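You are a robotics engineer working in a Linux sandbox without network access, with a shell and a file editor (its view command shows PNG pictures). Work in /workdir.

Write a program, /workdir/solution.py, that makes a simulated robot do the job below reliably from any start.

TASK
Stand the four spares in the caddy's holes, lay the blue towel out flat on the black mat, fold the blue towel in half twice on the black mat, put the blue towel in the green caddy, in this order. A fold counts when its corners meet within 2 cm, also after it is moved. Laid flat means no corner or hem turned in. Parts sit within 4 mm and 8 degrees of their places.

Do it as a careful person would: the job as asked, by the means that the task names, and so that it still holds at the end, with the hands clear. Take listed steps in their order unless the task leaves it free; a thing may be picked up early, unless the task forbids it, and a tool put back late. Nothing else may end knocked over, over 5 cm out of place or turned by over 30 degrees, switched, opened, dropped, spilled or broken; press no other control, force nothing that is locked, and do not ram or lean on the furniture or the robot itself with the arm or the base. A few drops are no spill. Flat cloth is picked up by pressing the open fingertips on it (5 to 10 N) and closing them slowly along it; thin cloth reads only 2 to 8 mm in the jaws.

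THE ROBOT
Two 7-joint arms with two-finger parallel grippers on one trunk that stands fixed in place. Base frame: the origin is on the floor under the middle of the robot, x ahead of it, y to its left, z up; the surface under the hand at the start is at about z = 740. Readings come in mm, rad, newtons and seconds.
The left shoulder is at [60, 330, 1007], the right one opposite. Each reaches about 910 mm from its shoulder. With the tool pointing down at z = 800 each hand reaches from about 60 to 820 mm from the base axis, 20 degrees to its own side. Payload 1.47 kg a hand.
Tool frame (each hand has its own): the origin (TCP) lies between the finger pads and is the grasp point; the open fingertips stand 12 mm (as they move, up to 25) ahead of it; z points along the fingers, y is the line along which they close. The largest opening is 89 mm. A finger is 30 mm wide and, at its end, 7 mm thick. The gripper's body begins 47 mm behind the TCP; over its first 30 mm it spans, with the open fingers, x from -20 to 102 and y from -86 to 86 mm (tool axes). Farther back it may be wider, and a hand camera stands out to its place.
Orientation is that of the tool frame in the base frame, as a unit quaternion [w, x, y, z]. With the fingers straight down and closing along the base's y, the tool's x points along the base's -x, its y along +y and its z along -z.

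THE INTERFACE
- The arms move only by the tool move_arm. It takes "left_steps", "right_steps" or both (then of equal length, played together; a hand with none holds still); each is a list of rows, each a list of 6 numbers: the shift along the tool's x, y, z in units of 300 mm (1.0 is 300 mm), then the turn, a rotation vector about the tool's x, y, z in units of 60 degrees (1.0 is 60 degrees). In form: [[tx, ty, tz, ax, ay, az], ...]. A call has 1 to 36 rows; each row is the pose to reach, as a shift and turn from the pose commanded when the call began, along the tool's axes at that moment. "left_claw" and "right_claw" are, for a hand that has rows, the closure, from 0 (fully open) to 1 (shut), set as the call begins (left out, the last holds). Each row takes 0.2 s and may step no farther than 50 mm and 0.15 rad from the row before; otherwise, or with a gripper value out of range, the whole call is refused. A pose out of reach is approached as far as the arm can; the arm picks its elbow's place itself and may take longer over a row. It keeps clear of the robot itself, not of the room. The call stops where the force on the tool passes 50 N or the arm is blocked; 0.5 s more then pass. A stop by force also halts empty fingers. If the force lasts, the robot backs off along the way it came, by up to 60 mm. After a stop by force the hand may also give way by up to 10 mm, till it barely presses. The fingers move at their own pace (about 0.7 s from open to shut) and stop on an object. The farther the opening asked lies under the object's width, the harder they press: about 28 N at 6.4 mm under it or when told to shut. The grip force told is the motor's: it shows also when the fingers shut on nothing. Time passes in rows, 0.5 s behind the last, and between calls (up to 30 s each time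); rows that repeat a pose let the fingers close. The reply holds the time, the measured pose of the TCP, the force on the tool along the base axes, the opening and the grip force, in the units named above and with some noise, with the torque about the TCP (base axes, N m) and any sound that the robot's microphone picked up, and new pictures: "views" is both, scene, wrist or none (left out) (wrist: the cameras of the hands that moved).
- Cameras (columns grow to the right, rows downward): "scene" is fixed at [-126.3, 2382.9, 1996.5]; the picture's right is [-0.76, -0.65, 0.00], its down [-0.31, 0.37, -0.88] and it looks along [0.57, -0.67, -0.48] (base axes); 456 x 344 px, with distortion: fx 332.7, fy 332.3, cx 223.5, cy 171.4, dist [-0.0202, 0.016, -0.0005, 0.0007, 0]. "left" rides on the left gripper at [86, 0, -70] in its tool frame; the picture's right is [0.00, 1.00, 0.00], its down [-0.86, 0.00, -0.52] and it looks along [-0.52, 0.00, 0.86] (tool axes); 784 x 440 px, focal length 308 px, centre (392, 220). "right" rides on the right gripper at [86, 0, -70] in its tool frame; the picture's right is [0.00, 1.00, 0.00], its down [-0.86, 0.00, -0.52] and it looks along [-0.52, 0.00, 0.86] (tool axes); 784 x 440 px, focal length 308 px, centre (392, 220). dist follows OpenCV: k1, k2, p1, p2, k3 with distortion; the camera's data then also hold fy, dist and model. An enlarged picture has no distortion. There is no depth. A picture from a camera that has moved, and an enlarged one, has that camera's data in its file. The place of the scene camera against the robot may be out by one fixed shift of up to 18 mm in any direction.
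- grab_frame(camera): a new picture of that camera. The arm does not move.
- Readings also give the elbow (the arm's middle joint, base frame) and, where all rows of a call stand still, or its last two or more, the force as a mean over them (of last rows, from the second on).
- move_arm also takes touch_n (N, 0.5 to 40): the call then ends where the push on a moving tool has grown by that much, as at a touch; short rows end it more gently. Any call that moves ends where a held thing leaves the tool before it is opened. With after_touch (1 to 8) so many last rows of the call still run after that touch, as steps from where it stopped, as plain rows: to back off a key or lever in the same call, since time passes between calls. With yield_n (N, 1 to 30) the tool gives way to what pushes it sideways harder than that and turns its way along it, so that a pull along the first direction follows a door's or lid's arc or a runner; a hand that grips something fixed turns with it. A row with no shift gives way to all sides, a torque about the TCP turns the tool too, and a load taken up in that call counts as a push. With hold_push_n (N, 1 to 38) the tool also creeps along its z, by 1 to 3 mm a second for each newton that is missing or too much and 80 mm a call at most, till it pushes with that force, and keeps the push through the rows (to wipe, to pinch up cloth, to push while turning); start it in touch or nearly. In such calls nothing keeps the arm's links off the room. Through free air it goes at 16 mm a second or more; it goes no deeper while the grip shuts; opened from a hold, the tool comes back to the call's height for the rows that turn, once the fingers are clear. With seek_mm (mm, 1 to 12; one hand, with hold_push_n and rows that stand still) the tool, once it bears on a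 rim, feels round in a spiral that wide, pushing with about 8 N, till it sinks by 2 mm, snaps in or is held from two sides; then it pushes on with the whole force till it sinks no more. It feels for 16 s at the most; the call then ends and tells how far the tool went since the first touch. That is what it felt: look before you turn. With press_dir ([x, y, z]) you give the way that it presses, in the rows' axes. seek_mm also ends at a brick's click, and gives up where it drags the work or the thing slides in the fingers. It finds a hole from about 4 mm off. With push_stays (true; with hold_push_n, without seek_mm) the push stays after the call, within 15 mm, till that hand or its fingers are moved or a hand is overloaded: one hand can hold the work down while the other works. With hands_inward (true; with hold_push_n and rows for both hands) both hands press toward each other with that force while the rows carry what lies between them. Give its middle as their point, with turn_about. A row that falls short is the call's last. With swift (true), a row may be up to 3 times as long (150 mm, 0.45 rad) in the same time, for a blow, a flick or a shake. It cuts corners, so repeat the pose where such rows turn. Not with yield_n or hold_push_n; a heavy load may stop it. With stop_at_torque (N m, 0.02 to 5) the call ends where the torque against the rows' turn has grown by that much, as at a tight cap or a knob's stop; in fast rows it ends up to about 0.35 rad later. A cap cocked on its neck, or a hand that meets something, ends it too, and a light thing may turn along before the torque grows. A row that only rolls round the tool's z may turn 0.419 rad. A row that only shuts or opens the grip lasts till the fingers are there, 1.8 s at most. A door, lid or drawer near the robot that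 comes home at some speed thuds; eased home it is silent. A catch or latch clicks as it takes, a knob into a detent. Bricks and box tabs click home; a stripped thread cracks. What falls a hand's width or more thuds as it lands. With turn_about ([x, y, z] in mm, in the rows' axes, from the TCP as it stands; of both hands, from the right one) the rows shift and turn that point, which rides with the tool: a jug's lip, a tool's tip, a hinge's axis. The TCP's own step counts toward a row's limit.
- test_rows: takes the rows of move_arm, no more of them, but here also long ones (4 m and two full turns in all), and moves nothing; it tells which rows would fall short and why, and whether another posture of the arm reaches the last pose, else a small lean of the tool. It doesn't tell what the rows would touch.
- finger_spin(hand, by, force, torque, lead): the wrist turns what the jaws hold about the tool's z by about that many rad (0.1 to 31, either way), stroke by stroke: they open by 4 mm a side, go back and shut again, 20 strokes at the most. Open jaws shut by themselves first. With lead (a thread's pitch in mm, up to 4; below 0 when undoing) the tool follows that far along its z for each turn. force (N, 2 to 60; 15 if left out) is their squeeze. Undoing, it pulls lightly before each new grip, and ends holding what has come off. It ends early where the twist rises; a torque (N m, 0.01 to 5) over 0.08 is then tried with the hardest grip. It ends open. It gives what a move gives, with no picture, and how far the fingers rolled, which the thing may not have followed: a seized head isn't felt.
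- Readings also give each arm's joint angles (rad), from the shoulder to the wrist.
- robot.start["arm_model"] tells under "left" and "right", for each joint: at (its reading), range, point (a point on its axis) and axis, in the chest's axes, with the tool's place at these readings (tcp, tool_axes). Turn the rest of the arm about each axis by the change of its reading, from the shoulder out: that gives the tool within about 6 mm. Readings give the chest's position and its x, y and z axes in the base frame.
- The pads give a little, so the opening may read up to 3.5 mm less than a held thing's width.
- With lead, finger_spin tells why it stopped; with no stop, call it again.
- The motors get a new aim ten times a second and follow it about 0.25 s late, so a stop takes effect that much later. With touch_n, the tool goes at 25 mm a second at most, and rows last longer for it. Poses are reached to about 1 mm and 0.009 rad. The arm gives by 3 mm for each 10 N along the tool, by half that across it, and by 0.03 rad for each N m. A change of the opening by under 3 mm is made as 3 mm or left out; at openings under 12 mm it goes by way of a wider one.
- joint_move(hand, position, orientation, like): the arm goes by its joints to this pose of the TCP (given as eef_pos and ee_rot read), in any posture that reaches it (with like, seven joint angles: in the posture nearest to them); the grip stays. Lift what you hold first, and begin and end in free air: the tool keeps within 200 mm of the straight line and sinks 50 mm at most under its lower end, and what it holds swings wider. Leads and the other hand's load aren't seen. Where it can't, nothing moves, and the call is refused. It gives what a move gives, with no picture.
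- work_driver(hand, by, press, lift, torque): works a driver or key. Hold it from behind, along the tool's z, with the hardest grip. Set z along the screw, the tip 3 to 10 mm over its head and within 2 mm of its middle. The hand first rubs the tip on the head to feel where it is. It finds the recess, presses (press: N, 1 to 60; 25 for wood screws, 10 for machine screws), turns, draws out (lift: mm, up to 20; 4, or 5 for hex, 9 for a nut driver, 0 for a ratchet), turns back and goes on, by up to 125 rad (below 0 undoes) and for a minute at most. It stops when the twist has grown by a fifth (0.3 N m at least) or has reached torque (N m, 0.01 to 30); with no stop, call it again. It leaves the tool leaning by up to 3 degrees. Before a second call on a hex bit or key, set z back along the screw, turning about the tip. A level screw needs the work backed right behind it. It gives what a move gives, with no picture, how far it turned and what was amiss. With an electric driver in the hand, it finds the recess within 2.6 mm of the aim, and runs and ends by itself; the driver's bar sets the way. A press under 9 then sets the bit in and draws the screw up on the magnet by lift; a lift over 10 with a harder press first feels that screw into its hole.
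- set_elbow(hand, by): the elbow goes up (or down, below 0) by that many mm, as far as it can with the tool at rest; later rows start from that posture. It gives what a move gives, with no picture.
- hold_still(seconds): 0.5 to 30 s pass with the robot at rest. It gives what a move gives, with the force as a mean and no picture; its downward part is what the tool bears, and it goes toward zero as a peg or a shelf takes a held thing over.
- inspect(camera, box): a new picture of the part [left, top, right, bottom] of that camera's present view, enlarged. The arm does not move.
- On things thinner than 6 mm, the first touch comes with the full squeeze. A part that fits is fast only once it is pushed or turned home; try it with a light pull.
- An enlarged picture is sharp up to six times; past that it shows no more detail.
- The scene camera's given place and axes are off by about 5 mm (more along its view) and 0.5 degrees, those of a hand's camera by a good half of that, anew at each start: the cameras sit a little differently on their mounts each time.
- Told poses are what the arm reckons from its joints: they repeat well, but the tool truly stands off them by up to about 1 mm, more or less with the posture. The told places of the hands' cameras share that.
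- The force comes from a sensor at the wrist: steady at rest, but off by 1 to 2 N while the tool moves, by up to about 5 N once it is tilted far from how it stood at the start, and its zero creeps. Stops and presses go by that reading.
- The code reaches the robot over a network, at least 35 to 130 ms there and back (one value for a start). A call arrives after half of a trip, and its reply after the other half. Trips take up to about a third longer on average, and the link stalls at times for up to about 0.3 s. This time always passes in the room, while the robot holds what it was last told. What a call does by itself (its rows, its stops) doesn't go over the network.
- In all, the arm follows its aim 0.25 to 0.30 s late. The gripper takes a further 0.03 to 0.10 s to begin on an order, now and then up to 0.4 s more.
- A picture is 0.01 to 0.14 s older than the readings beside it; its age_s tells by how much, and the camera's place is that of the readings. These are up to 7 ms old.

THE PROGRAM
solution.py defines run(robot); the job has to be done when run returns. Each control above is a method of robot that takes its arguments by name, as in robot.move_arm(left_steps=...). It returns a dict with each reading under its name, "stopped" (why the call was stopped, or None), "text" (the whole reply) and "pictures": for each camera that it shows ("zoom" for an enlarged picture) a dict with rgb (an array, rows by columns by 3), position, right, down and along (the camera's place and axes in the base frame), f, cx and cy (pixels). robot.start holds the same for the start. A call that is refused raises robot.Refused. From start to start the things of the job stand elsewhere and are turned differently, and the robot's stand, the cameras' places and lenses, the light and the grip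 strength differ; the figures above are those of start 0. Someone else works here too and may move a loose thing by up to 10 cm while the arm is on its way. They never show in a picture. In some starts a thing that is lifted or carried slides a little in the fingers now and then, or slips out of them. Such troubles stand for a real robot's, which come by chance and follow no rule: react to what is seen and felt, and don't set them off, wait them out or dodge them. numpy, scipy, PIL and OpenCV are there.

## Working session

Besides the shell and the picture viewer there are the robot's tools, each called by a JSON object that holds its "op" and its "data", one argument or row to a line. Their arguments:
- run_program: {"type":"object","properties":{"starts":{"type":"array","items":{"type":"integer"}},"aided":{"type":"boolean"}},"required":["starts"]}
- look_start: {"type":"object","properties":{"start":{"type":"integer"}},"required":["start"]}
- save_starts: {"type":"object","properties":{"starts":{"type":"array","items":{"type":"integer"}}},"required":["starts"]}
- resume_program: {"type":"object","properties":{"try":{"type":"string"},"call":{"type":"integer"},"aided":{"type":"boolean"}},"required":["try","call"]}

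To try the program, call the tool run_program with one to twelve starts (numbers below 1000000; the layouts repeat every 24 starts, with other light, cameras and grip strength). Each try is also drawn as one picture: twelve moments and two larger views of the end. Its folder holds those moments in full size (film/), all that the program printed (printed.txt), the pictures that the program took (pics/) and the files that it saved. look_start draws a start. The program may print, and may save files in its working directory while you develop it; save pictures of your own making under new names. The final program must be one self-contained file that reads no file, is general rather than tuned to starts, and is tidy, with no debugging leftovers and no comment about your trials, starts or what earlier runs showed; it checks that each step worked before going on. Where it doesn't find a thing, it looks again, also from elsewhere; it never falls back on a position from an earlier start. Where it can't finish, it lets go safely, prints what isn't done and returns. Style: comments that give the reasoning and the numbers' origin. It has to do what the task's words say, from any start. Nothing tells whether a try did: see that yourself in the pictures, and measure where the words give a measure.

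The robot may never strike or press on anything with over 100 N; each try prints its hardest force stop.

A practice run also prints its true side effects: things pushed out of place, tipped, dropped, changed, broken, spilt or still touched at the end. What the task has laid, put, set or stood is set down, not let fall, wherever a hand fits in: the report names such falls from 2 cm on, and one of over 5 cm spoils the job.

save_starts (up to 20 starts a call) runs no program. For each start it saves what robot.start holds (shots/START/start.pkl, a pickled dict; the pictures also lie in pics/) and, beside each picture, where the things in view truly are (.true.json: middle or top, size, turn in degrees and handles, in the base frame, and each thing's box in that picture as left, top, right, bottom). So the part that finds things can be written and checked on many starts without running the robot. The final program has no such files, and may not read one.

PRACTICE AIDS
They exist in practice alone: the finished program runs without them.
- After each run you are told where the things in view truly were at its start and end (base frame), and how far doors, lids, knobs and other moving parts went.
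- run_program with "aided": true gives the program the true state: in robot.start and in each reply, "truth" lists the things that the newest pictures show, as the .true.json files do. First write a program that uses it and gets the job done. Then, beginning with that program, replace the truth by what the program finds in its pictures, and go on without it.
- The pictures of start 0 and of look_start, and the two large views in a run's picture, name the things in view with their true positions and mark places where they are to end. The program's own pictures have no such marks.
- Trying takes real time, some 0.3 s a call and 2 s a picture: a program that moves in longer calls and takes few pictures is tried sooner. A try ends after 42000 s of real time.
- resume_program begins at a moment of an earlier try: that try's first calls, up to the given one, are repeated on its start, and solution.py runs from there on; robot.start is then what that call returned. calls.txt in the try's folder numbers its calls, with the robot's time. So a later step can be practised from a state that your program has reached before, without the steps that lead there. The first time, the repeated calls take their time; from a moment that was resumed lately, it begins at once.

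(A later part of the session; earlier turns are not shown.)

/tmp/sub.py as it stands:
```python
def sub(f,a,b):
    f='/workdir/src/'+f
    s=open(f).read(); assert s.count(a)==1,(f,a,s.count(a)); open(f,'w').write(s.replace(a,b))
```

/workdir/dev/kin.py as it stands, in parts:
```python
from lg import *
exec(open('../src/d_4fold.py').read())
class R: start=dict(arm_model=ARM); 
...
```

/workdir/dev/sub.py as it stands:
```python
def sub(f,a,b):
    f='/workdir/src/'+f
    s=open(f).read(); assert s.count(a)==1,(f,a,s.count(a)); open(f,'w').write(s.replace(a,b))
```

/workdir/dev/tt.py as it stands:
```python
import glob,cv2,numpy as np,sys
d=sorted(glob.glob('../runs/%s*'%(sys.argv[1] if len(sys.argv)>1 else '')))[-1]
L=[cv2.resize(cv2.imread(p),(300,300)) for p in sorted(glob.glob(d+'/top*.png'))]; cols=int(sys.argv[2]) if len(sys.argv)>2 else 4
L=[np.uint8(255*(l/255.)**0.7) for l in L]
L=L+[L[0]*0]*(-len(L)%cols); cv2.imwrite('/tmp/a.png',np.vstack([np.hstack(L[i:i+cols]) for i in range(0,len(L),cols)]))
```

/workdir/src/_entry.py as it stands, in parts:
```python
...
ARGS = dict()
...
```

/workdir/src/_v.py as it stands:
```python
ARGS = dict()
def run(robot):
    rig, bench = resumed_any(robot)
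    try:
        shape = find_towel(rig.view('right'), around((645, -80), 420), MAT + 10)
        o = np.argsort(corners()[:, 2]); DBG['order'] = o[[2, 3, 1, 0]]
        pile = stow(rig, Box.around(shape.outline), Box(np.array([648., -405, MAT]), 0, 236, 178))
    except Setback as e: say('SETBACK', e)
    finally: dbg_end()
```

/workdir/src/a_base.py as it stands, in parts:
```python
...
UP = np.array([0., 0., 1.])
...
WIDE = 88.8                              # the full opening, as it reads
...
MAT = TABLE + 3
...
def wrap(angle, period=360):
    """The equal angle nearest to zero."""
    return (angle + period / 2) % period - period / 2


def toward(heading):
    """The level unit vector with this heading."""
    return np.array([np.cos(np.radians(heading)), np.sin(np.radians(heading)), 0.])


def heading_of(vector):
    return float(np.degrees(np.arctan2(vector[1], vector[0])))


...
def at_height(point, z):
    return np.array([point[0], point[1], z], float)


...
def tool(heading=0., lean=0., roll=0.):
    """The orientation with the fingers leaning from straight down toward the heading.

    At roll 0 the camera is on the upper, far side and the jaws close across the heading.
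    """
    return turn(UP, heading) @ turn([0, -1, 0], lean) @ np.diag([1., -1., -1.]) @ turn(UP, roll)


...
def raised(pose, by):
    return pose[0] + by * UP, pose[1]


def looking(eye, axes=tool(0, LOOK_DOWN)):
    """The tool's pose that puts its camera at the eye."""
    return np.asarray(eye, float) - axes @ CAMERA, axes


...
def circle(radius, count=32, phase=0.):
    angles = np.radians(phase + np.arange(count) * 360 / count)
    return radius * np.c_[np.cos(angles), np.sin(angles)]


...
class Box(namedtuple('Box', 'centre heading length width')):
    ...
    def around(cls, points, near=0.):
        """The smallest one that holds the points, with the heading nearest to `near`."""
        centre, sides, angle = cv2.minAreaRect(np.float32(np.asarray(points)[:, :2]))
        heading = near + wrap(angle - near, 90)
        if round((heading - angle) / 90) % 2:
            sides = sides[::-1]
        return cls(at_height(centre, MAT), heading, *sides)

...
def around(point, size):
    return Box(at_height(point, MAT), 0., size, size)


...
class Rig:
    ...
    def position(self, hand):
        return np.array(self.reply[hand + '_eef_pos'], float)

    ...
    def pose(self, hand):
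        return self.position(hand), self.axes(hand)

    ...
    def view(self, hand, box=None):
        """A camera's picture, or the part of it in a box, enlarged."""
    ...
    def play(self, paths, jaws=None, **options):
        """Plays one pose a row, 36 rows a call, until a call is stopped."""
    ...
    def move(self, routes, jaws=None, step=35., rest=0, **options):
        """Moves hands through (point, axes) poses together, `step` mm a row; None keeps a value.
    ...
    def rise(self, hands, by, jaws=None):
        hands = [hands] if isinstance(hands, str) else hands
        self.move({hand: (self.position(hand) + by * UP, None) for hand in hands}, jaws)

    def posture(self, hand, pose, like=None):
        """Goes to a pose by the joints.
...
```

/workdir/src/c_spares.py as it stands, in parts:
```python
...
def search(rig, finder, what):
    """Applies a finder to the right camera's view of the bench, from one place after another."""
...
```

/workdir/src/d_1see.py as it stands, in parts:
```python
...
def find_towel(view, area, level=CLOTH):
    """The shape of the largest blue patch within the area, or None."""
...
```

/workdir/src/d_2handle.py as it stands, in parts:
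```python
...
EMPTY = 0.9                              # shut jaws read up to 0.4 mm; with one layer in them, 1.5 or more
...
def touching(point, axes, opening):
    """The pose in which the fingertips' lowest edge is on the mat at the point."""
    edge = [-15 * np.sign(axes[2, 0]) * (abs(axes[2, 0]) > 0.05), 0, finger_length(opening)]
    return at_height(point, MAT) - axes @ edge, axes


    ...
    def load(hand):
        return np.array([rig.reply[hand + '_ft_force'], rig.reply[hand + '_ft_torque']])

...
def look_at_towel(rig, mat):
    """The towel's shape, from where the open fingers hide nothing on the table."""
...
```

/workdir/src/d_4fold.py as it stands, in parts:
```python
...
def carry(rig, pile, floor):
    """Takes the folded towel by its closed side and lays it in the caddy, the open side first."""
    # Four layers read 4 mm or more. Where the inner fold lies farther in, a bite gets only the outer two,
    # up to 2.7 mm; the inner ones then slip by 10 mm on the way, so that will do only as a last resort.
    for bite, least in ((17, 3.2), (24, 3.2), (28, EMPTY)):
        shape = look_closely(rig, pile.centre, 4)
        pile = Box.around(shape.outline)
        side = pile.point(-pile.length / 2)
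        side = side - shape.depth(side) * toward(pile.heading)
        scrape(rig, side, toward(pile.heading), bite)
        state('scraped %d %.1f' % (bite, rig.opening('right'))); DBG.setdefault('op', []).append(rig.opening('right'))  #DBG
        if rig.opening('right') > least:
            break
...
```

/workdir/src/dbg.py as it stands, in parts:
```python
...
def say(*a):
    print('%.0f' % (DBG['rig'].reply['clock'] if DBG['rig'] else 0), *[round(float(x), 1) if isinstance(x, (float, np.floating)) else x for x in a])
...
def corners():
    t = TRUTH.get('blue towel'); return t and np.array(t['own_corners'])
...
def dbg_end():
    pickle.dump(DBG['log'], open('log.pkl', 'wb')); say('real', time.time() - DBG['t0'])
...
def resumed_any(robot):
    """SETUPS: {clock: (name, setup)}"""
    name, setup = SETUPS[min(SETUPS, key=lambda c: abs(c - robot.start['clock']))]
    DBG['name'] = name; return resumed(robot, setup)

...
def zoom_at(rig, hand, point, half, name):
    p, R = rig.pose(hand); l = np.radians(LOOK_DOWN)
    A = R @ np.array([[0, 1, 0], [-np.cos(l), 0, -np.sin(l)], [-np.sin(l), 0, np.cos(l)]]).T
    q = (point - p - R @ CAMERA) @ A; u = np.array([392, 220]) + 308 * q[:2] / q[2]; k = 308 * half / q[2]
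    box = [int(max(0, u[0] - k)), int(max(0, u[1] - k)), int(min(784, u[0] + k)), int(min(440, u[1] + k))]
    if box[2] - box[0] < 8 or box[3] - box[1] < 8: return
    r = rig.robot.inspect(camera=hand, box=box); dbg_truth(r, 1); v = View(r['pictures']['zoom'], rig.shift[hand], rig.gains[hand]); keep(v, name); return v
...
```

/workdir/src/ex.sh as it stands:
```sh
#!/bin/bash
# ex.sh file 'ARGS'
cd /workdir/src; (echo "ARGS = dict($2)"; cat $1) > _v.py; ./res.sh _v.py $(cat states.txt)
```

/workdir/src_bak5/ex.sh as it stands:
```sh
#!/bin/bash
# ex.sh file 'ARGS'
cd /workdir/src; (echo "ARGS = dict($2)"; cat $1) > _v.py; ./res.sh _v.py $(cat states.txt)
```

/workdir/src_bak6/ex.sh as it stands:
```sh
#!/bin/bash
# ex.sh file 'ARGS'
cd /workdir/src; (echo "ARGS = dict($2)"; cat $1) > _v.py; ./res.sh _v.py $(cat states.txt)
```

View /tmp/a.png

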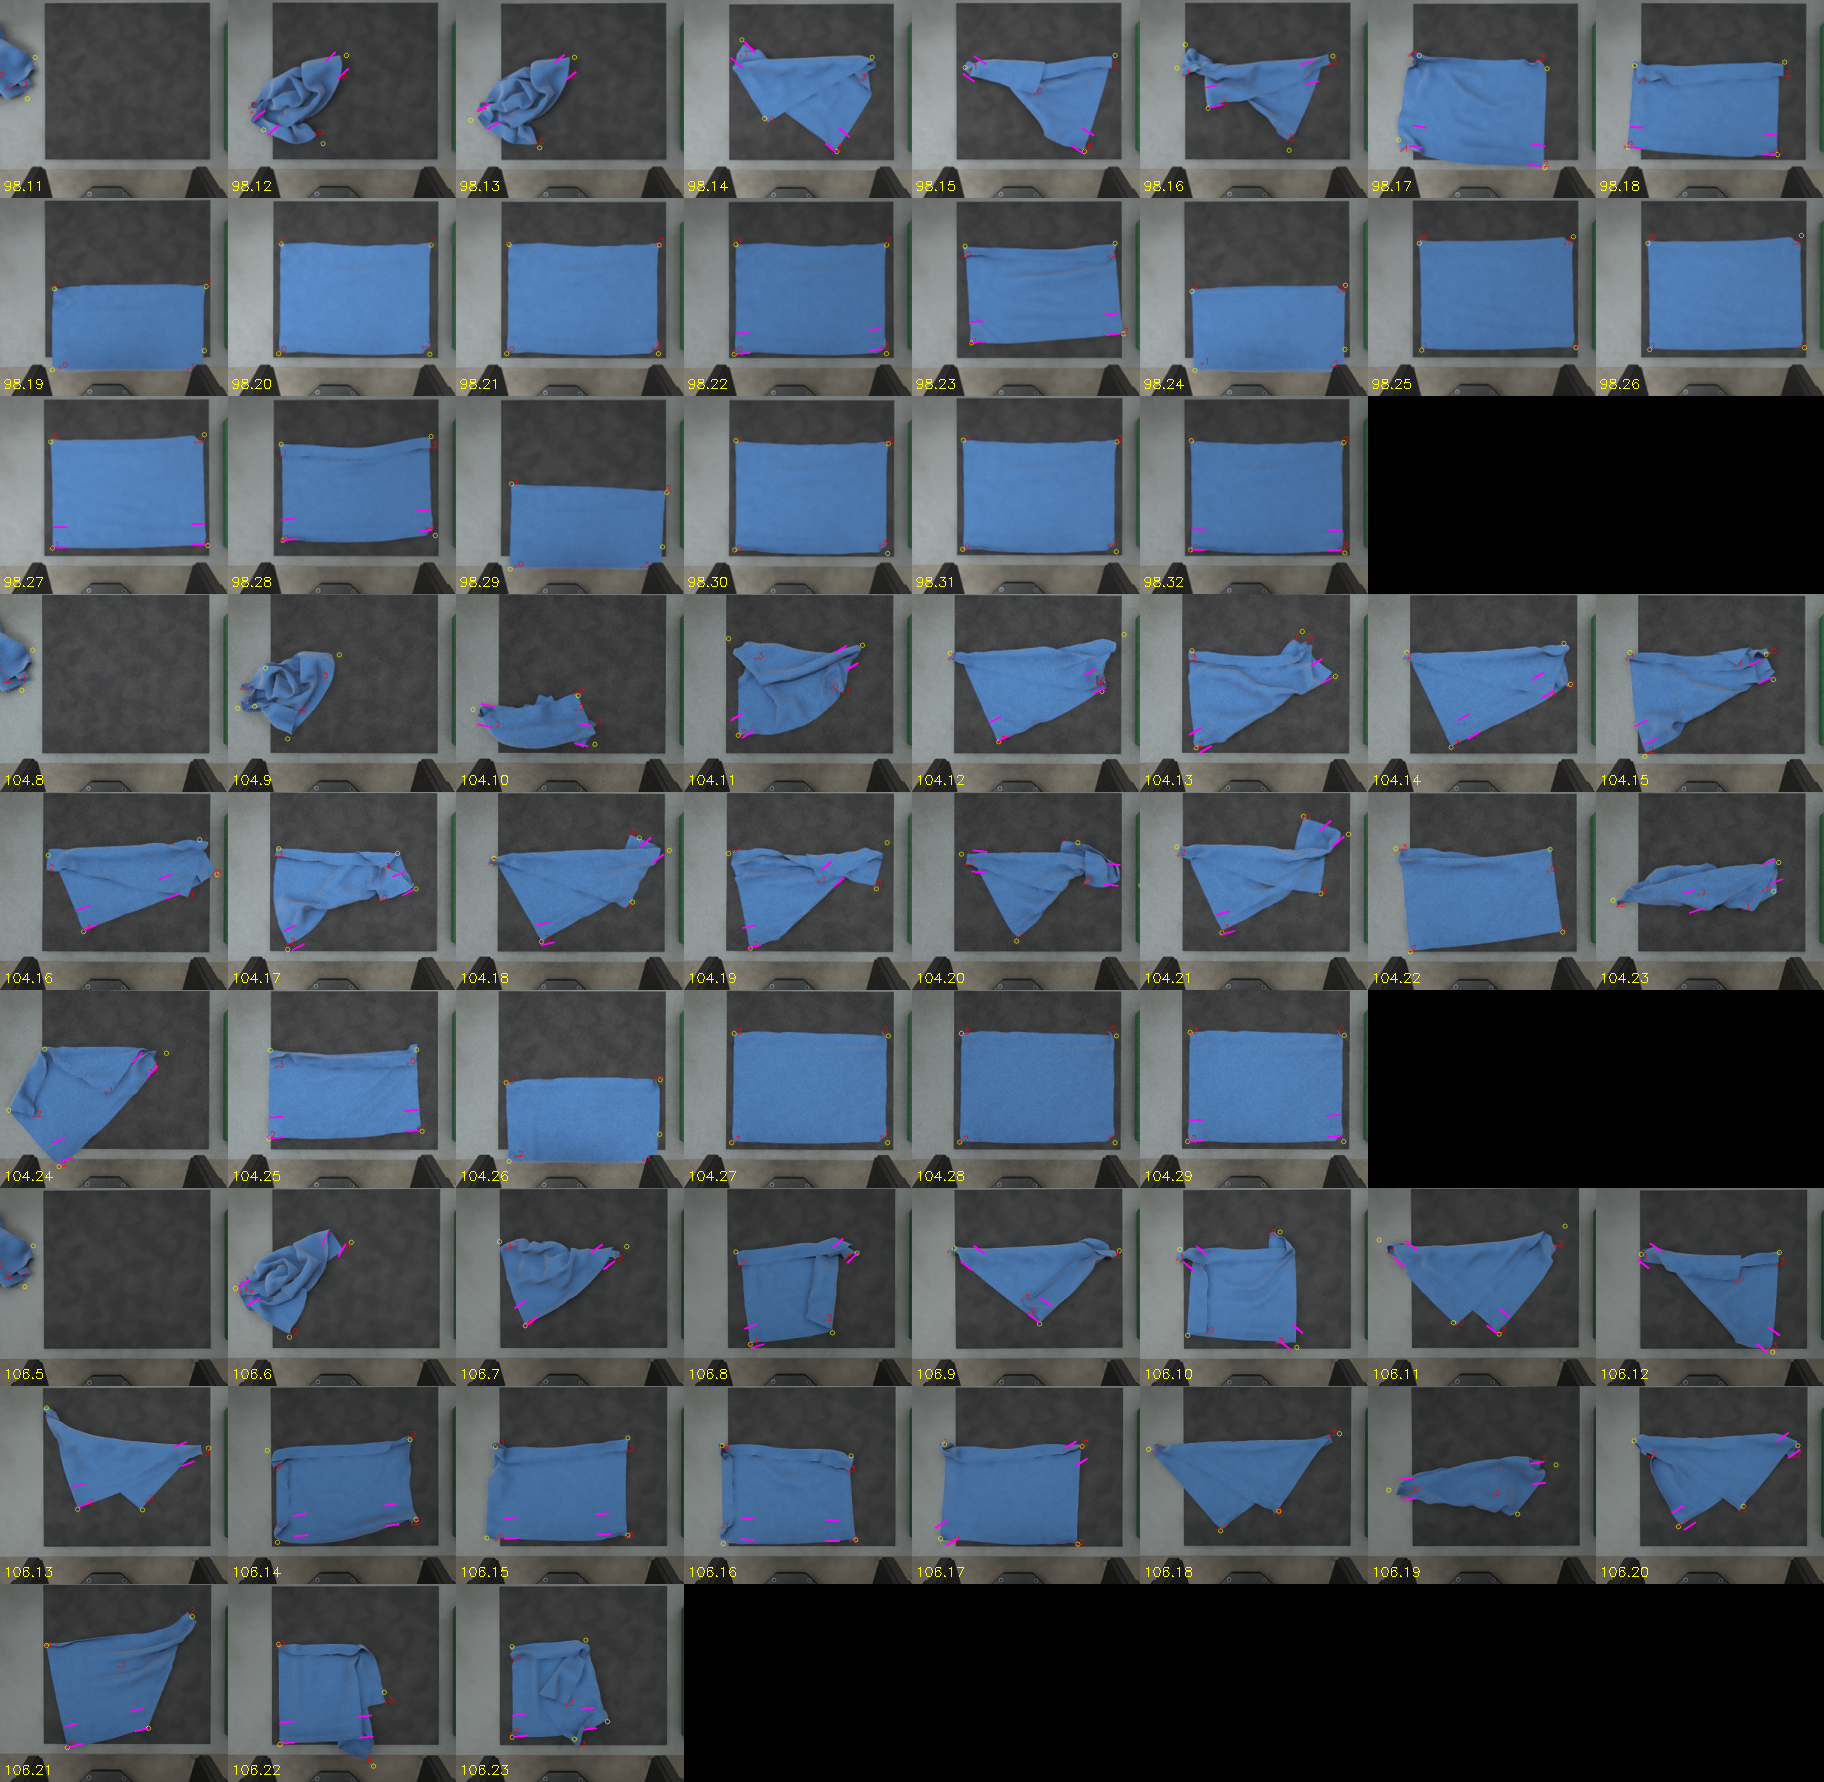

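```bash
cd /workdir/src && cat > /tmp/e.py <<'E'
exec(open('/workdir/dev/sub.py').read())
sub('d_4fold.py', '''    # Four layers read 4 mm or more. Where the inner fold lies farther in, a bite gets only the outer two,
    # up to 2.7 mm; the inner ones then slip by 10 mm on the way, so that will do only as a last resort.
    for bite, least in ((17, 3.2), (24, 3.2), (28, EMPTY)):''', '''    # Four layers read 4 mm or more. Where the inner fold lies farther in, a bite gets only the outer two,
    # and the inner ones slip by 10 mm on the way. That has to do, as a deep bite draws the top layer back.
    for bite, least in ((12, 3.2), (15, EMPTY), (18, EMPTY)):''')
E
python3 /tmp/e.py; cd ../runs; grep -E "turn out|ears|TOWEL  |stroked" 132_start98/notes.txt | sed -n '9,60p' | cut -c1-170; grep -E "turn out|ears|TOWEL  |stroked" 132_start104/notes.txt | tail -9 | cut -c1-170;  grep -c "turn out" 132_*/notes.txt 123_*/notes.txt; python3 - <<'E'
import cv2,numpy as np,glob,pickle
L=[]
for r,ns,k in ((98,(20,21,22,25,26,27,30,31,32),3),(104,(27,28,29),0)):
    d='132_start%d'%r; G=pickle.load(open(d+'/log.pkl','rb'))
    for n in ns:
        g=G[n-1]; c=np.array(g[4]['blue towel']['own_corners'])[k]; q=(c-g[1])@g[2]; u=(g[5][1]+g[5][0]*q[:2]/q[2]); i=u.astype(int)
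        a=g[3][i[1]-25:i[1]+25,i[0]-25:i[0]+25,::-1]; a=cv2.resize(a,(300,300),interpolation=cv2.INTER_CUBIC); cv2.circle(a,tuple(int(x) for x in (u-i+25)*6),3,(0,0,255)); cv2.putText(a,'%d.%d z%d'%(r,n,c[2]),(3,290),0,0.5,(0,255,255)); L.append(a)
cv2.imwrite('/tmp/a.png',np.vstack([np.hstack(L[i:i+6]) for i in range(0,len(L),6)]))
E
```

```text
654 #361 TOWEL  [[470, 89, 686], [670, 83, 752], [674, -264, 748], [467, -247, 698]] 755
672 #370 TOWEL  [[520, 92, 749], [772, 90, 748], [774, -258, 748], [532, -245, 750]] 753
683 #374 turn out None
683 #374 TOWEL stroked [[520, 92, 749], [772, 90, 748], [774, -258, 747], [530, -248, 753]] 753
689 #380 TOWEL  [[520, 92, 749], [772, 90, 748], [774, -258, 747], [530, -247, 753]] 753
689 #380 ears [(93, 1), (84, 4), (91, 11), (86, 0)]
699 #384 turn out None
699 #384 TOWEL stroked [[520, 92, 749], [772, 90, 748], [774, -258, 747], [530, -249, 754]] 754
705 #390 TOWEL  [[520, 92, 749], [772, 90, 748], [774, -258, 747], [530, -249, 754]] 754
705 #390 ears [(91, 2), (83, 5), (91, 10), (89, 0)]
753 #413 TOWEL  [[739, 88, 754], [541, 74, 750], [562, -280, 744], [742, -247, 752]] 756
797 #434 TOWEL  [[669, 92, 746], [480, 84, 684], [473, -262, 685], [660, -254, 744]] 752
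814 #443 TOWEL  [[781, 91, 745], [527, 88, 746], [531, -267, 744], [772, -250, 744]] 751
824 #447 turn out None
824 #447 TOWEL stroked [[781, 91, 745], [527, 88, 746], [531, -267, 744], [772, -250, 744]] 751
832 #453 TOWEL  [[781, 91, 745], [527, 88, 746], [531, -267, 744], [772, -249, 744]] 751
832 #453 ears [(89, 0), (91, 2), (88, 5), (83, 17)]
842 #457 turn out None
842 #457 TOWEL stroked [[781, 91, 745], [527, 88, 746], [531, -267, 744], [772, -249, 744]] 751
850 #463 TOWEL  [[781, 91, 745], [527, 88, 746], [531, -267, 744], [772, -249, 744]] 751
850 #463 ears [(89, 0), (91, 2), (87, 6), (83, 17)]
896 #486 TOWEL  [[542, 87, 750], [739, 89, 751], [758, -258, 748], [570, -251, 750]] 756
946 #510 TOWEL  [[469, 90, 683], [673, 81, 750], [659, -274, 749], [467, -247, 684]] 752
962 #519 TOWEL  [[520, 91, 752], [772, 92, 748], [773, -261, 747], [533, -246, 750]] 754
971 #523 turn out None
971 #523 TOWEL stroked [[520, 91, 752], [772, 92, 748], [773, -261, 747], [531, -248, 752]] 754
978 #529 TOWEL  [[520, 91, 752], [772, 92, 748], [773, -261, 747], [531, -248, 752]] 754
978 #529 ears [(84, 3), (90, 2), (88, 13), (89, 0)]
988 #533 turn out None
988 #533 TOWEL stroked [[520, 91, 752], [772, 92, 748], [773, -261, 747], [522, -257, 756]] 756
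995 #539 TOWEL  [[520, 91, 752], [772, 92, 748], [773, -261, 747], [525, -256, 755]] 755
995 #539 ears [(84, 3), (89, 1), (87, 9), (89, 0)]
993 #541 TOWEL  [[774, -245, 756], [538, -250, 749], [524, 92, 744], [774, 89, 744]] 756
1001 #545 turn out None
1001 #545 TOWEL stroked [[774, -245, 756], [536, -251, 751], [524, 92, 744], [774, 89, 744]] 756
1007 #551 TOWEL  [[774, -245, 756], [536, -251, 751], [524, 92, 744], [774, 89, 744]] 756
1007 #551 ears [(93, 4), (88, 3), (89, 12), (88, 5)]
1018 #555 turn out None
1018 #555 TOWEL stroked [[774, -245, 756], [537, -252, 752], [524, 92, 744], [774, 89, 744]] 756
1025 #561 TOWEL  [[774, -245, 756], [537, -252, 752], [524, 92, 744], [774, 89, 744]] 756
1025 #561 ears [(94, 4), (87, 4), (88, 12), (91, 4)]
132_start100/notes.txt:0
132_start101/notes.txt:0
132_start102/notes.txt:1
132_start103/notes.txt:0
132_start104/notes.txt:2
132_start105/notes.txt:0
132_start106/notes.txt:0
132_start107/notes.txt:0
132_start96/notes.txt:2
132_start97/notes.txt:0
132_start98/notes.txt:6
132_start99/notes.txt:0
123_start84/notes.txt:2
123_start85/notes.txt:0
123_start86/notes.txt:3
123_start87/notes.txt:0
123_start88/notes.txt:3
123_start89/notes.txt:0
123_start90/notes.txt:8
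123_start91/notes.txt:0
123_start92/notes.txt:3
123_start93/notes.txt:3
123_start94/notes.txt:0
123_start95/notes.txt:0
```

View /tmp/a.png

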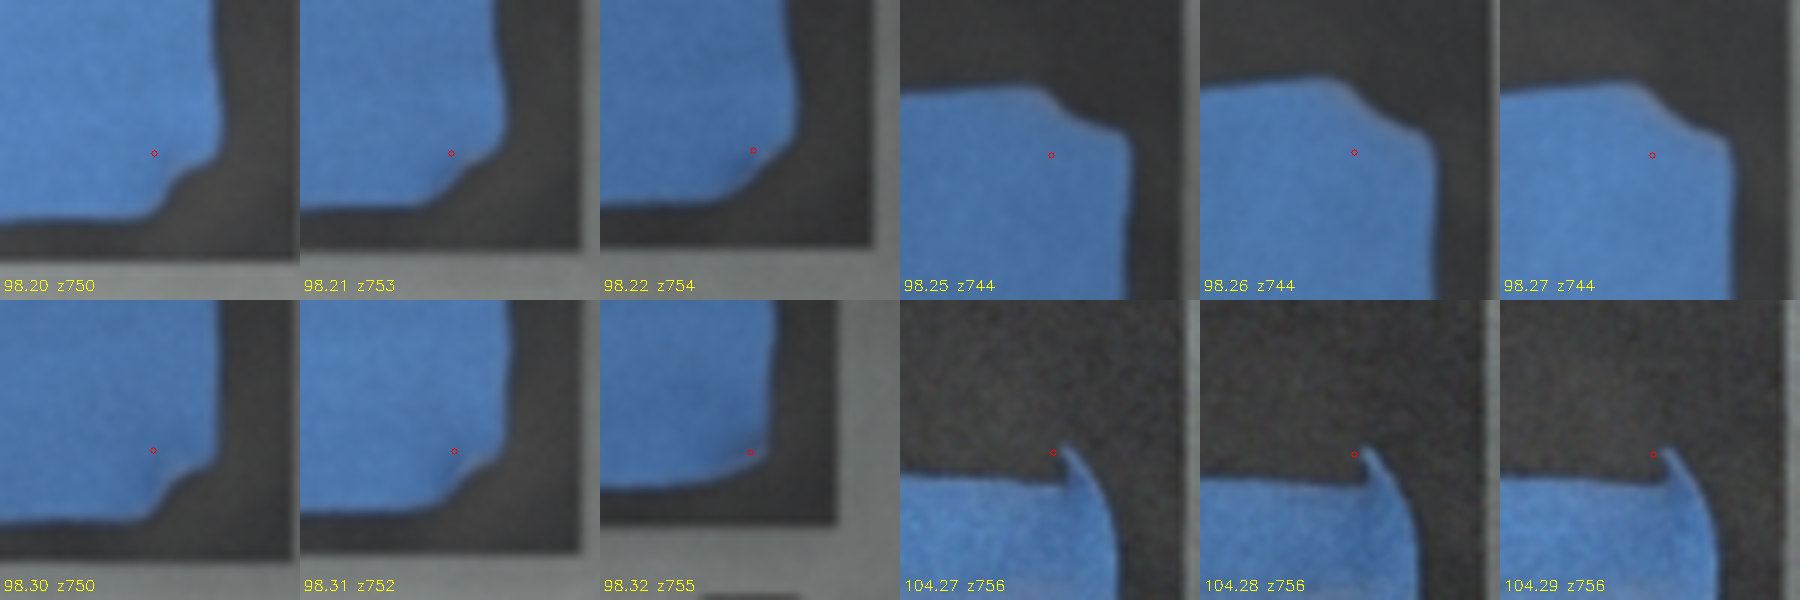

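```bash
cd /workdir/src; cat > x13.py <<'E'
def xturn(rig, tip, outward, look):
    hand = 'right'
    axes = tool(wrap(heading_of(outward) + 90, 180), 15)
    P = lambda out, up: raised(touching(tip + out * outward - 9 * axes[:, 0], axes, 0), up)
    rig.posture(hand, P(-40, 110))
    rig.move({hand: [P(-40, 90), P(-40, 15)]}, 0, rest=2); look('start')
    for s in ARGS['route']:
        if len(s) == 2: rig.move({hand: P(*s)}, step=4, touch_n=8 if s[1] else 6)
        elif s[0] == 'push':
            push = dict(hold_push_n=s[1], press_dir=(rig.axes(hand).T @ -UP).tolist())
            rig.play({hand: [rig.pose(hand)] * s[2]}, **push)
        elif s[0] == 'rub':
            push = dict(hold_push_n=s[1], press_dir=(rig.axes(hand).T @ -UP).tolist())
            rig.move({hand: (rig.position(hand) + s[2] * outward, None)}, step=4, **push)
        look(str(s))
    rig.rise(hand, 70); look('up')

def run(robot):
    rig, bench = resumed_any(robot)
    try:
        shape = look_at_towel(rig, bench.mat) if ARGS.get('fresh') else find_towel(rig.view('right'), around((645, -80), 520))
        ear = max(shape.corners, key=lambda c: c.gap); outward = toward(heading_of(np.sign(ear.tip - shape.middle)))
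        tip = ear.point - ear.gap * outward; k = np.linalg.norm(corners() - tip, axis=1).argmin()
        say('ear', ear.gap, tip)
        eye = at_height(tip, MAT + 150) + 330 * toward(62); R = tool(-118, 66 + 31, 0) if 0 else tool(-100, 66, 0)
        p, _ = looking(eye, R); rig.posture('left', (p + [-40, 0, 100], tool(-60, 10, 0))); rig.move({'left': (p, R)}, WIDE, rest=1)
        def look(tag):
            zoom_at(rig, 'left', tip + [0, 0, 8], 35, tag); c = corners()[k] - tip; say(tag, c @ outward, c[2] + 2.5, 'z', rig.position('right')[2] - MAT, rig.reply['right_ft_force'])
        xturn(rig, tip, outward, look)
        say([(int(c.angle), int(c.gap)) for c in look_at_towel(rig, bench.mat).corners])
    except Setback as e: say('SETBACK', e)
    finally: dbg_end()
E
echo "132_start98:369" > states.txt; sed -n '368,372p' ../runs/132_start98/calls.txt; ./ex.sh x13.py "route=[(-36,4),(-14,4),(-4,13),(4,8),(9,7),(3,12),(3,0)]"
```

```text
368 670.8 s joint_move
369 672.0 s move_arm
370 672.2 s grab_frame
371 673.1 s joint_move
372 675.2 s joint_move
```

{"op": "resume_program", "data": {
  "try": "132_start98",
  "call": 369,
  "aided": true
}}

```text
start 98: the program ran to its end; ended at 701 s after 26 calls; force stops 0; side effects: none; picture: runs/137_start98/film.png
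truly, at the start (base frame, mm): grease pot middle [667.0, 8.0, 770.0], turned -114.0 degrees; oil phial middle [695.0, -90.0, 785.0], turned -99.0 degrees; plug carton middle [683.0, -198.0, 780.0], turned -113.0 degrees; tube spanner middle [627.0, -121.0, 778.0], turned -95.0 degrees; blue towel middle [727.0, 218.0, 759.0], its own corners [[699.0, 221.0, 741.0], [672.0, 152.0, 765.0], [665.0, 182.0, 772.0], [830.0, 277.0, 741.0]], 23% lying open; black mat top [690.0, -85.0, 743.0], turned -90.0 degrees; green caddy top [648.0, -405.0, 744.0], turned -90.0 degrees; green caddy middle [675.0, -405.0, 757.0], turned -90.0 degrees
truly, at the end (base frame, mm): grease pot middle [796.0, -341.0, 771.0], turned -123.0 degrees; oil phial middle [795.0, -390.0, 786.0], turned -22.0 degrees; plug carton middle [795.0, -435.0, 781.0], turned -90.0 degrees; tube spanner middle [796.0, -474.0, 779.0], turned -56.0 degrees; blue towel middle [644.0, -82.0, 744.0], its own corners [[520.0, 92.0, 749.0], [772.0, 90.0, 748.0], [774.0, -258.0, 747.0], [531.0, -247.0, 752.0]], 98% lying open; black mat top [690.0, -85.0, 743.0], turned -90.0 degrees; green caddy top [648.0, -405.0, 744.0], turned -90.0 degrees
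672 ear 12.4 [ 523.4 -254.3  745.5]
681 start -12.7 7.0 z 42.4 [-0.1, -1.1, 0.2]
682 (-36, 4) -12.7 7.0 z 31.8 [0.0, -1.2, 0.3]
684 (-14, 4) -9.2 6.0 z 31.4 [-0.1, -1.3, 0.3]
686 (-4, 13) -9.9 9.0 z 40.3 [0.1, -1.2, 0.2]
687 (4, 8) -9.9 9.0 z 35.0 [0.1, -1.3, 0.1]
689 (9, 7) -9.9 9.0 z 34.8 [0.0, -1.3, 0.2]
690 (3, 12) -9.9 9.0 z 39.3 [-0.2, -1.2, 0.2]
691 (3, 0) -8.5 8.0 z 26.8 [-0.2, -1.3, 0.5]
693 up -10.6 9.0 z 97.4 [0.1, -1.4, 0.0]
701 [(94, 2), (83, 5), (92, 11), (88, 0)]
701 real 1458.5
```

```bash
cd /workdir/dev; python3 tt.py 137 5
```

```text
(no output)
```

View /tmp/a.png

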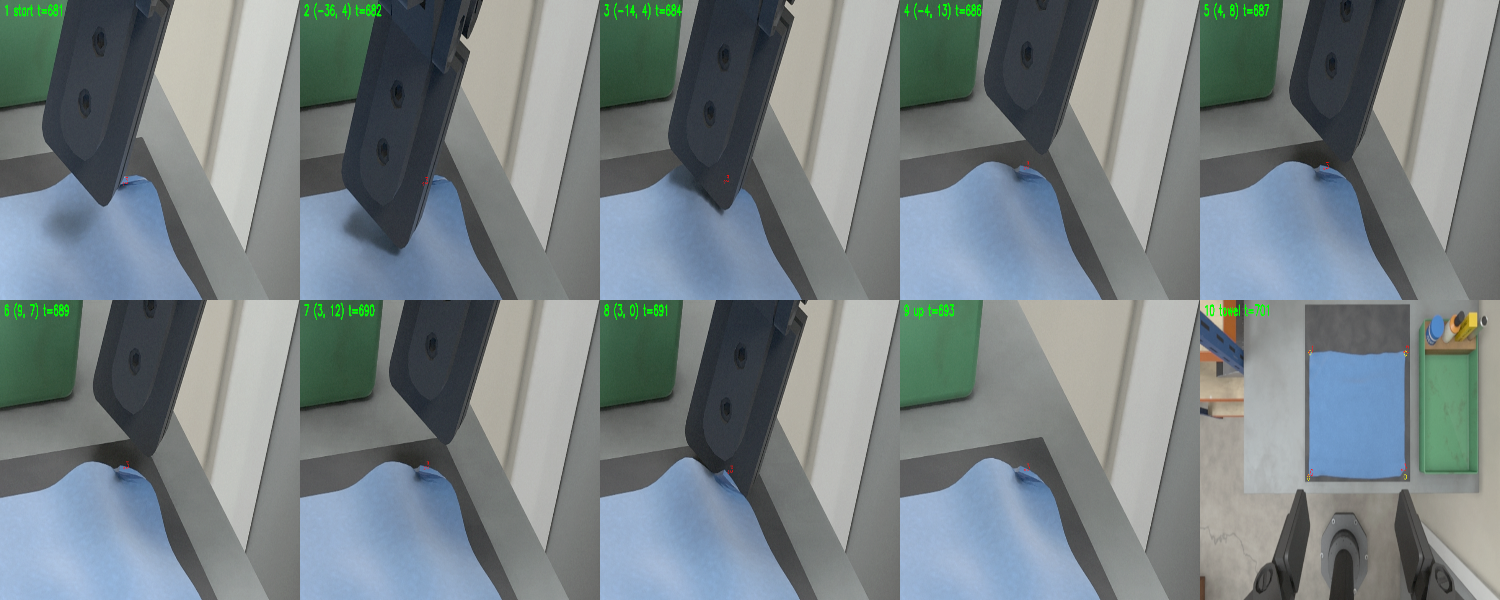

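```bash
cd /workdir/src; ./ex.sh x13.py "route=[(-36,1.5),(-14,1.5),(-8,2),(-3,3),(3,3),(8,2),('push',8,4)]"
```

```text
(no output)
```

{"op": "resume_program", "data": {
  "try": "132_start98",
  "call": 369,
  "aided": true
}}

```text
start 98: the program ran to its end; ended at 699 s after 26 calls; force stops 0; side effects: none; picture: runs/138_start98/film.png
truly, at the start (base frame, mm): grease pot middle [667.0, 8.0, 770.0], turned -114.0 degrees; oil phial middle [695.0, -90.0, 785.0], turned -99.0 degrees; plug carton middle [683.0, -198.0, 780.0], turned -113.0 degrees; tube spanner middle [627.0, -121.0, 778.0], turned -95.0 degrees; blue towel middle [727.0, 218.0, 759.0], its own corners [[699.0, 221.0, 741.0], [672.0, 152.0, 765.0], [665.0, 182.0, 772.0], [830.0, 277.0, 741.0]], 23% lying open; black mat top [690.0, -85.0, 743.0], turned -90.0 degrees; green caddy top [648.0, -405.0, 744.0], turned -90.0 degrees; green caddy middle [675.0, -405.0, 757.0], turned -90.0 degrees
truly, at the end (base frame, mm): grease pot middle [796.0, -341.0, 771.0], turned -123.0 degrees; oil phial middle [795.0, -390.0, 786.0], turned -22.0 degrees; plug carton middle [795.0, -435.0, 781.0], turned -90.0 degrees; tube spanner middle [796.0, -474.0, 779.0], turned -56.0 degrees; blue towel middle [644.0, -82.0, 744.0], its own corners [[520.0, 92.0, 749.0], [772.0, 90.0, 748.0], [774.0, -258.0, 747.0], [522.0, -255.0, 755.0]], 98% lying open; black mat top [690.0, -85.0, 743.0], turned -90.0 degrees; green caddy top [648.0, -405.0, 744.0], turned -90.0 degrees
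672 ear 12.4 [ 523.4 -253.9  745.5]
681 start -12.4 7.0 z 42.6 [0.1, -1.1, 0.2]
682 (-36, 1.5) -12.4 7.0 z 28.4 [-0.1, -1.2, 0.3]
684 (-14, 1.5) -7.5 6.0 z 29.1 [0.2, -1.3, 0.3]
686 (-8, 2) -0.4 9.0 z 29.7 [0.2, -1.4, 0.2]
687 (-3, 3) 7.4 4.0 z 29.6 [0.1, -1.1, 0.4]
688 (3, 3) 7.4 5.0 z 30.8 [0.0, -1.2, 0.1]
689 (8, 2) 8.1 1.0 z 28.7 [0.1, -1.2, 0.3]
691 ('push', 8, 4) 8.1 0.0 z 27.6 [-2.1, -1.5, 8.4]
692 up 1.7 12.0 z 94.0 [0.3, -1.4, 0.0]
699 [(92, 2), (83, 5), (88, 6), (88, 0)]
699 real 56.3
```

```bash
cd /workdir/dev; python3 tt.py 138 5
```

```text
(no output)
```

View /tmp/a.png

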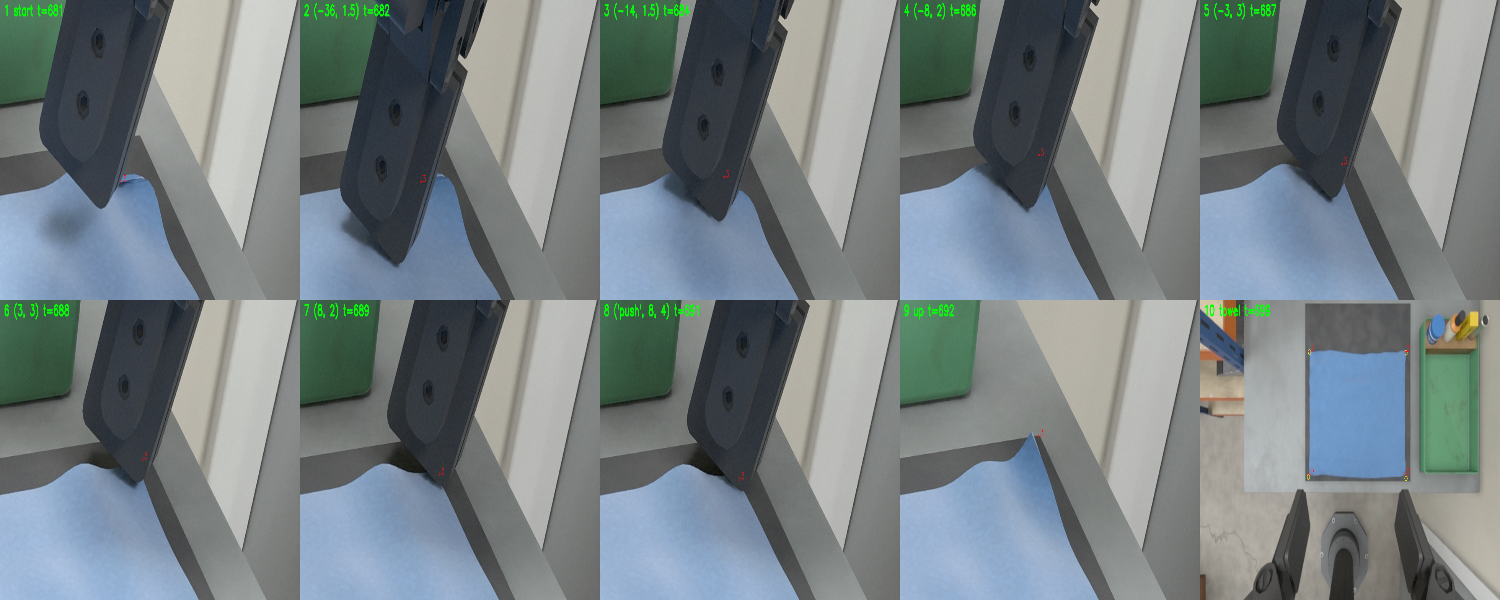

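```bash
cd /workdir/src; ./ex.sh x13.py "route=[(-36,1.5),(-14,1.5),(2,2),('push',10,36),('push',10,36),('rub',6,6),('push',10,36)]"
```

```text
(no output)
```

{"op": "resume_program", "data": {
  "try": "132_start98",
  "call": 369,
  "aided": true
}}

```text
start 98: the program ran to its end; ended at 719 s after 26 calls; force stops 0; side effects: none; picture: runs/139_start98/film.png
truly, at the start (base frame, mm): grease pot middle [667.0, 8.0, 770.0], turned -114.0 degrees; oil phial middle [695.0, -90.0, 785.0], turned -99.0 degrees; plug carton middle [683.0, -198.0, 780.0], turned -113.0 degrees; tube spanner middle [627.0, -121.0, 778.0], turned -95.0 degrees; blue towel middle [727.0, 218.0, 759.0], its own corners [[699.0, 221.0, 741.0], [672.0, 152.0, 765.0], [665.0, 182.0, 772.0], [830.0, 277.0, 741.0]], 23% lying open; black mat top [690.0, -85.0, 743.0], turned -90.0 degrees; green caddy top [648.0, -405.0, 744.0], turned -90.0 degrees; green caddy middle [675.0, -405.0, 757.0], turned -90.0 degrees
truly, at the end (base frame, mm): grease pot middle [796.0, -341.0, 771.0], turned -123.0 degrees; oil phial middle [795.0, -390.0, 786.0], turned -22.0 degrees; plug carton middle [795.0, -435.0, 781.0], turned -90.0 degrees; tube spanner middle [796.0, -474.0, 779.0], turned -56.0 degrees; blue towel middle [643.0, -83.0, 744.0], its own corners [[520.0, 92.0, 749.0], [771.0, 89.0, 748.0], [771.0, -261.0, 747.0], [518.0, -259.0, 755.0]], 100% lying open; black mat top [690.0, -85.0, 743.0], turned -90.0 degrees; green caddy top [648.0, -405.0, 744.0], turned -90.0 degrees
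672 ear 12.4 [ 523.4 -253.9  745.5]
681 start -12.4 7.0 z 43.2 [0.0, -1.1, 0.2]
682 (-36, 1.5) -12.4 7.0 z 29.2 [0.0, -1.3, 0.2]
684 (-14, 1.5) -7.5 6.0 z 28.6 [0.4, -1.3, 0.8]
686 (2, 2) 10.9 1.0 z 28.9 [0.1, -1.2, 0.2]
694 ('push', 10, 36) 10.9 0.0 z 27.8 [-3.2, -1.9, 10.3]
702 ('push', 10, 36) 10.9 0.0 z 27.8 [-3.4, -2.0, 10.2]
703 ('rub', 6, 6) 12.3 0.0 z 28.0 [2.1, 0.6, 4.0]
711 ('push', 10, 36) 12.3 0.0 z 27.9 [-1.2, 0.2, 10.7]
713 up 7.4 12.0 z 91.9 [0.1, -1.3, 0.2]
719 [(92, 2), (83, 5), (88, 4), (88, 0)]
719 real 117.2
```

```bash
cd /workdir/runs; python3 - <<'E'
import glob,re,numpy as np
for d in sorted(glob.glob('1[0-3][0-9]_*')):
    try: L=open(d+'/notes.txt').read().split('\n')
    except: continue
    last=None
    for i,l in enumerate(L):
        if ' TOWEL  ' in l: last=np.array(eval(re.search(r'\[\[.*\]\]',l).group()))
        if ' turn out' in l and last is not None:
            try:
                a=np.array(eval(re.search(r'\[\[.*\]\]',[m for m in L[i:i+6] if ' TOWEL  ' in m][0]).group())); e=[m for m in L[i:i+7] if ' ears' in m][0]
            except IndexError: continue
            k=np.abs(a-last).sum(1).argmax(); print(d,l.split()[1],last[k],a[k]-last[k],e.split('ears')[1])
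E
```

```text
100_start60 #327 [524  97 750] [-1  3 -2]  [(88, 9), (89, 4), (88, 2), (96, 0)]
100_start60 #337 [770  88 766] [-5  3 -1]  [(86, 11), (88, 5), (88, 1), (96, 0)]
100_start60 #347 [765  91 765] [-21  24   0]  [(97, 1), (84, 11), (90, 3), (87, 2)]
100_start69 #346 [774  88 753] [ 6  0 -6]  [(84, 11), (90, 2), (88, 4), (86, 1)]
100_start69 #356 [ 771 -258  749] [0 0 0]  [(85, 11), (87, 3), (88, 3), (86, 1)]
100_start69 #366 [780  88 747] [1 1 0]  [(84, 10), (87, 3), (88, 3), (88, 0)]
100_start70 #248 [767  86 744] [ 0 -1  0]  [(87, 12), (87, 4), (92, 2), (86, 4)]
100_start70 #258 [767  85 744] [-1  0  0]  [(87, 12), (88, 3), (92, 2), (88, 2)]
100_start70 #268 [766  85 744] [ 0 -1  0]  [(88, 12), (87, 3), (92, 2), (87, 3)]
100_start70 #329 [533  78 750] [-1  1  1]  [(86, 6), (87, 13), (90, 4), (84, 4)]
100_start70 #339 [532  79 751] [ 0  0 -1]  [(85, 6), (87, 14), (90, 4), (87, 3)]
100_start70 #349 [ 520 -259  744] [0 0 0]  [(87, 6), (88, 14), (91, 3), (86, 3)]
100_start70 #410 [526 101 745] [16 16  0]  [(86, 10), (88, 5), (88, 5), (90, 3)]
100_start70 #472 [533  80 750] [-1  1  0]  [(87, 6), (86, 14), (89, 4), (86, 2)]
100_start70 #482 [532  81 750] [-1  0  0]  [(87, 7), (87, 13), (91, 3), (85, 2)]
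100_start70 #492 [531  81 750] [0 1 1]  [(87, 6), (87, 14), (90, 4), (85, 2)]
100_start70 #554 [528 104 745] [17 17 -1]  [(85, 11), (88, 6), (89, 2), (90, 3)]
108_start79 #305 [ 531 -269  744] [ 27 -28  -3]  [(88, 0), (92, 5), (86, 6), (113, 1)]
108_start83 #271 [ 520 -260  744] [-52 112  -4]  [(92, 2), (123, 5), (91, 2), (94, 0)]
108_start83 #333 [776  94 749] [-9 10 -5]  [(93, 4), (108, 0), (87, 4), (88, 4)]
108_start83 #343 [ 511 -244  744] [-50 104 -15]  [(90, 5), (115, 1), (94, 5), (86, 4)]
123_start84 #610 [534  70 758] [-23  17  -3]  [(90, 4), (105, 2), (88, 6), (90, 4)]
123_start84 #620 [755 108 745] [-20  19   0]  [(87, 6), (104, 4), (89, 5), (91, 4)]
123_start86 #295 [526  92 747] [-2  3 -1]  [(89, 3), (86, 8), (92, 1), (89, 1)]
123_start86 #305 [524  95 746] [0 1 0]  [(89, 2), (85, 8), (93, 1), (89, 1)]
123_start86 #315 [775  95 745] [0 0 0]  [(88, 3), (86, 8), (93, 0), (88, 2)]
123_start88 #892 [770  89 744] [0 0 0]  [(84, 7), (87, 4), (88, 4), (81, 9)]
123_start88 #902 [770  89 744] [0 0 0]  [(84, 8), (86, 5), (88, 4), (83, 9)]
123_start88 #912 [770  89 744] [0 0 0]  [(84, 7), (86, 5), (90, 3), (83, 8)]
123_start90 #224 [548  90 762] [-9  6 -7]  [(94, 3), (94, 8), (88, 4), (87, 2)]
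123_start90 #234 [539  96 755] [0 0 1]  [(93, 3), (94, 7), (88, 3), (92, 0)]
123_start90 #561 [ 774 -258  753] [0 0 0]  [(112, 3), (90, 4), (91, 1), (84, 2)]
123_start90 #571 [ 774 -258  753] [0 0 0]  [(113, 2), (89, 4), (89, 2), (81, 4)]
123_start90 #581 [ 774 -258  753] [0 0 0]  [(112, 3), (89, 3), (89, 2), (83, 4)]
123_start90 #645 [547  70 756] [-11  10   8]  [(87, 6), (89, 15), (87, 4), (90, 2)]
123_start90 #655 [771  95 746] [-14  13   1]  [(89, 3), (87, 16), (90, 4), (88, 3)]
123_start90 #665 [523  93 762] [-7  5 -2]  [(89, 3), (89, 8), (90, 3), (88, 4)]
123_start92 #543 [ 525 -275  744] [ 26 -31  -3]  [(89, 2), (91, 5), (91, 3), (129, 0)]
123_start92 #575 [ 496 -238  755] [-3 -6 -7]  [(89, 3), (88, 3), (96, 11), (89, 0)]
123_start92 #585 [ 493 -244  748] [-16 -17  -8]  [(92, 1), (87, 7), (154, 0), (146, 3), (95, 0)]
123_start93 #511 [774  88 745] [ 0  0 -1]  [(70, 12), (92, 2), (89, 4), (85, 7)]
123_start93 #521 [ 514 -256  744] [0 0 0]  [(69, 13), (92, 3), (89, 4), (83, 8)]
123_start93 #531 [ 514 -256  744] [0 0 0]  [(70, 12), (92, 2), (89, 4), (84, 7)]
132_start102 #563 [718  79 761] [24  4  5]  [(88, 1), (91, 1), (89, 2), (88, 5)]
132_start104 #545 [ 538 -250  749] [-2 -1  2]  [(93, 4), (88, 3), (89, 12), (88, 5)]
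132_start104 #555 [ 536 -251  751] [ 1 -1  1]  [(94, 4), (87, 4), (88, 12), (91, 4)]
132_start96 #225 [ 526 -236  744] [0 0 0]  [(88, 3), (93, 3), (91, 1), (84, 9)]
132_start96 #235 [ 526 -236  744] [0 0 0]  [(89, 2), (92, 3), (92, 2), (84, 9)]
132_start98 #374 [ 532 -245  750] [-2 -2  3]  [(93, 1), (84, 4), (91, 11), (86, 0)]
132_start98 #384 [ 530 -247  753] [ 0 -2  1]  [(91, 2), (83, 5), (91, 10), (89, 0)]
132_start98 #447 [ 772 -250  744] [0 1 0]  [(89, 0), (91, 2), (88, 5), (83, 17)]
132_start98 #457 [781  91 745] [0 0 0]  [(89, 0), (91, 2), (87, 6), (83, 17)]
132_start98 #523 [ 533 -246  750] [-2 -2  2]  [(84, 3), (90, 2), (88, 13), (89, 0)]
132_start98 #533 [ 531 -248  752] [-6 -8  3]  [(84, 3), (89, 1), (87, 9), (89, 0)]
```

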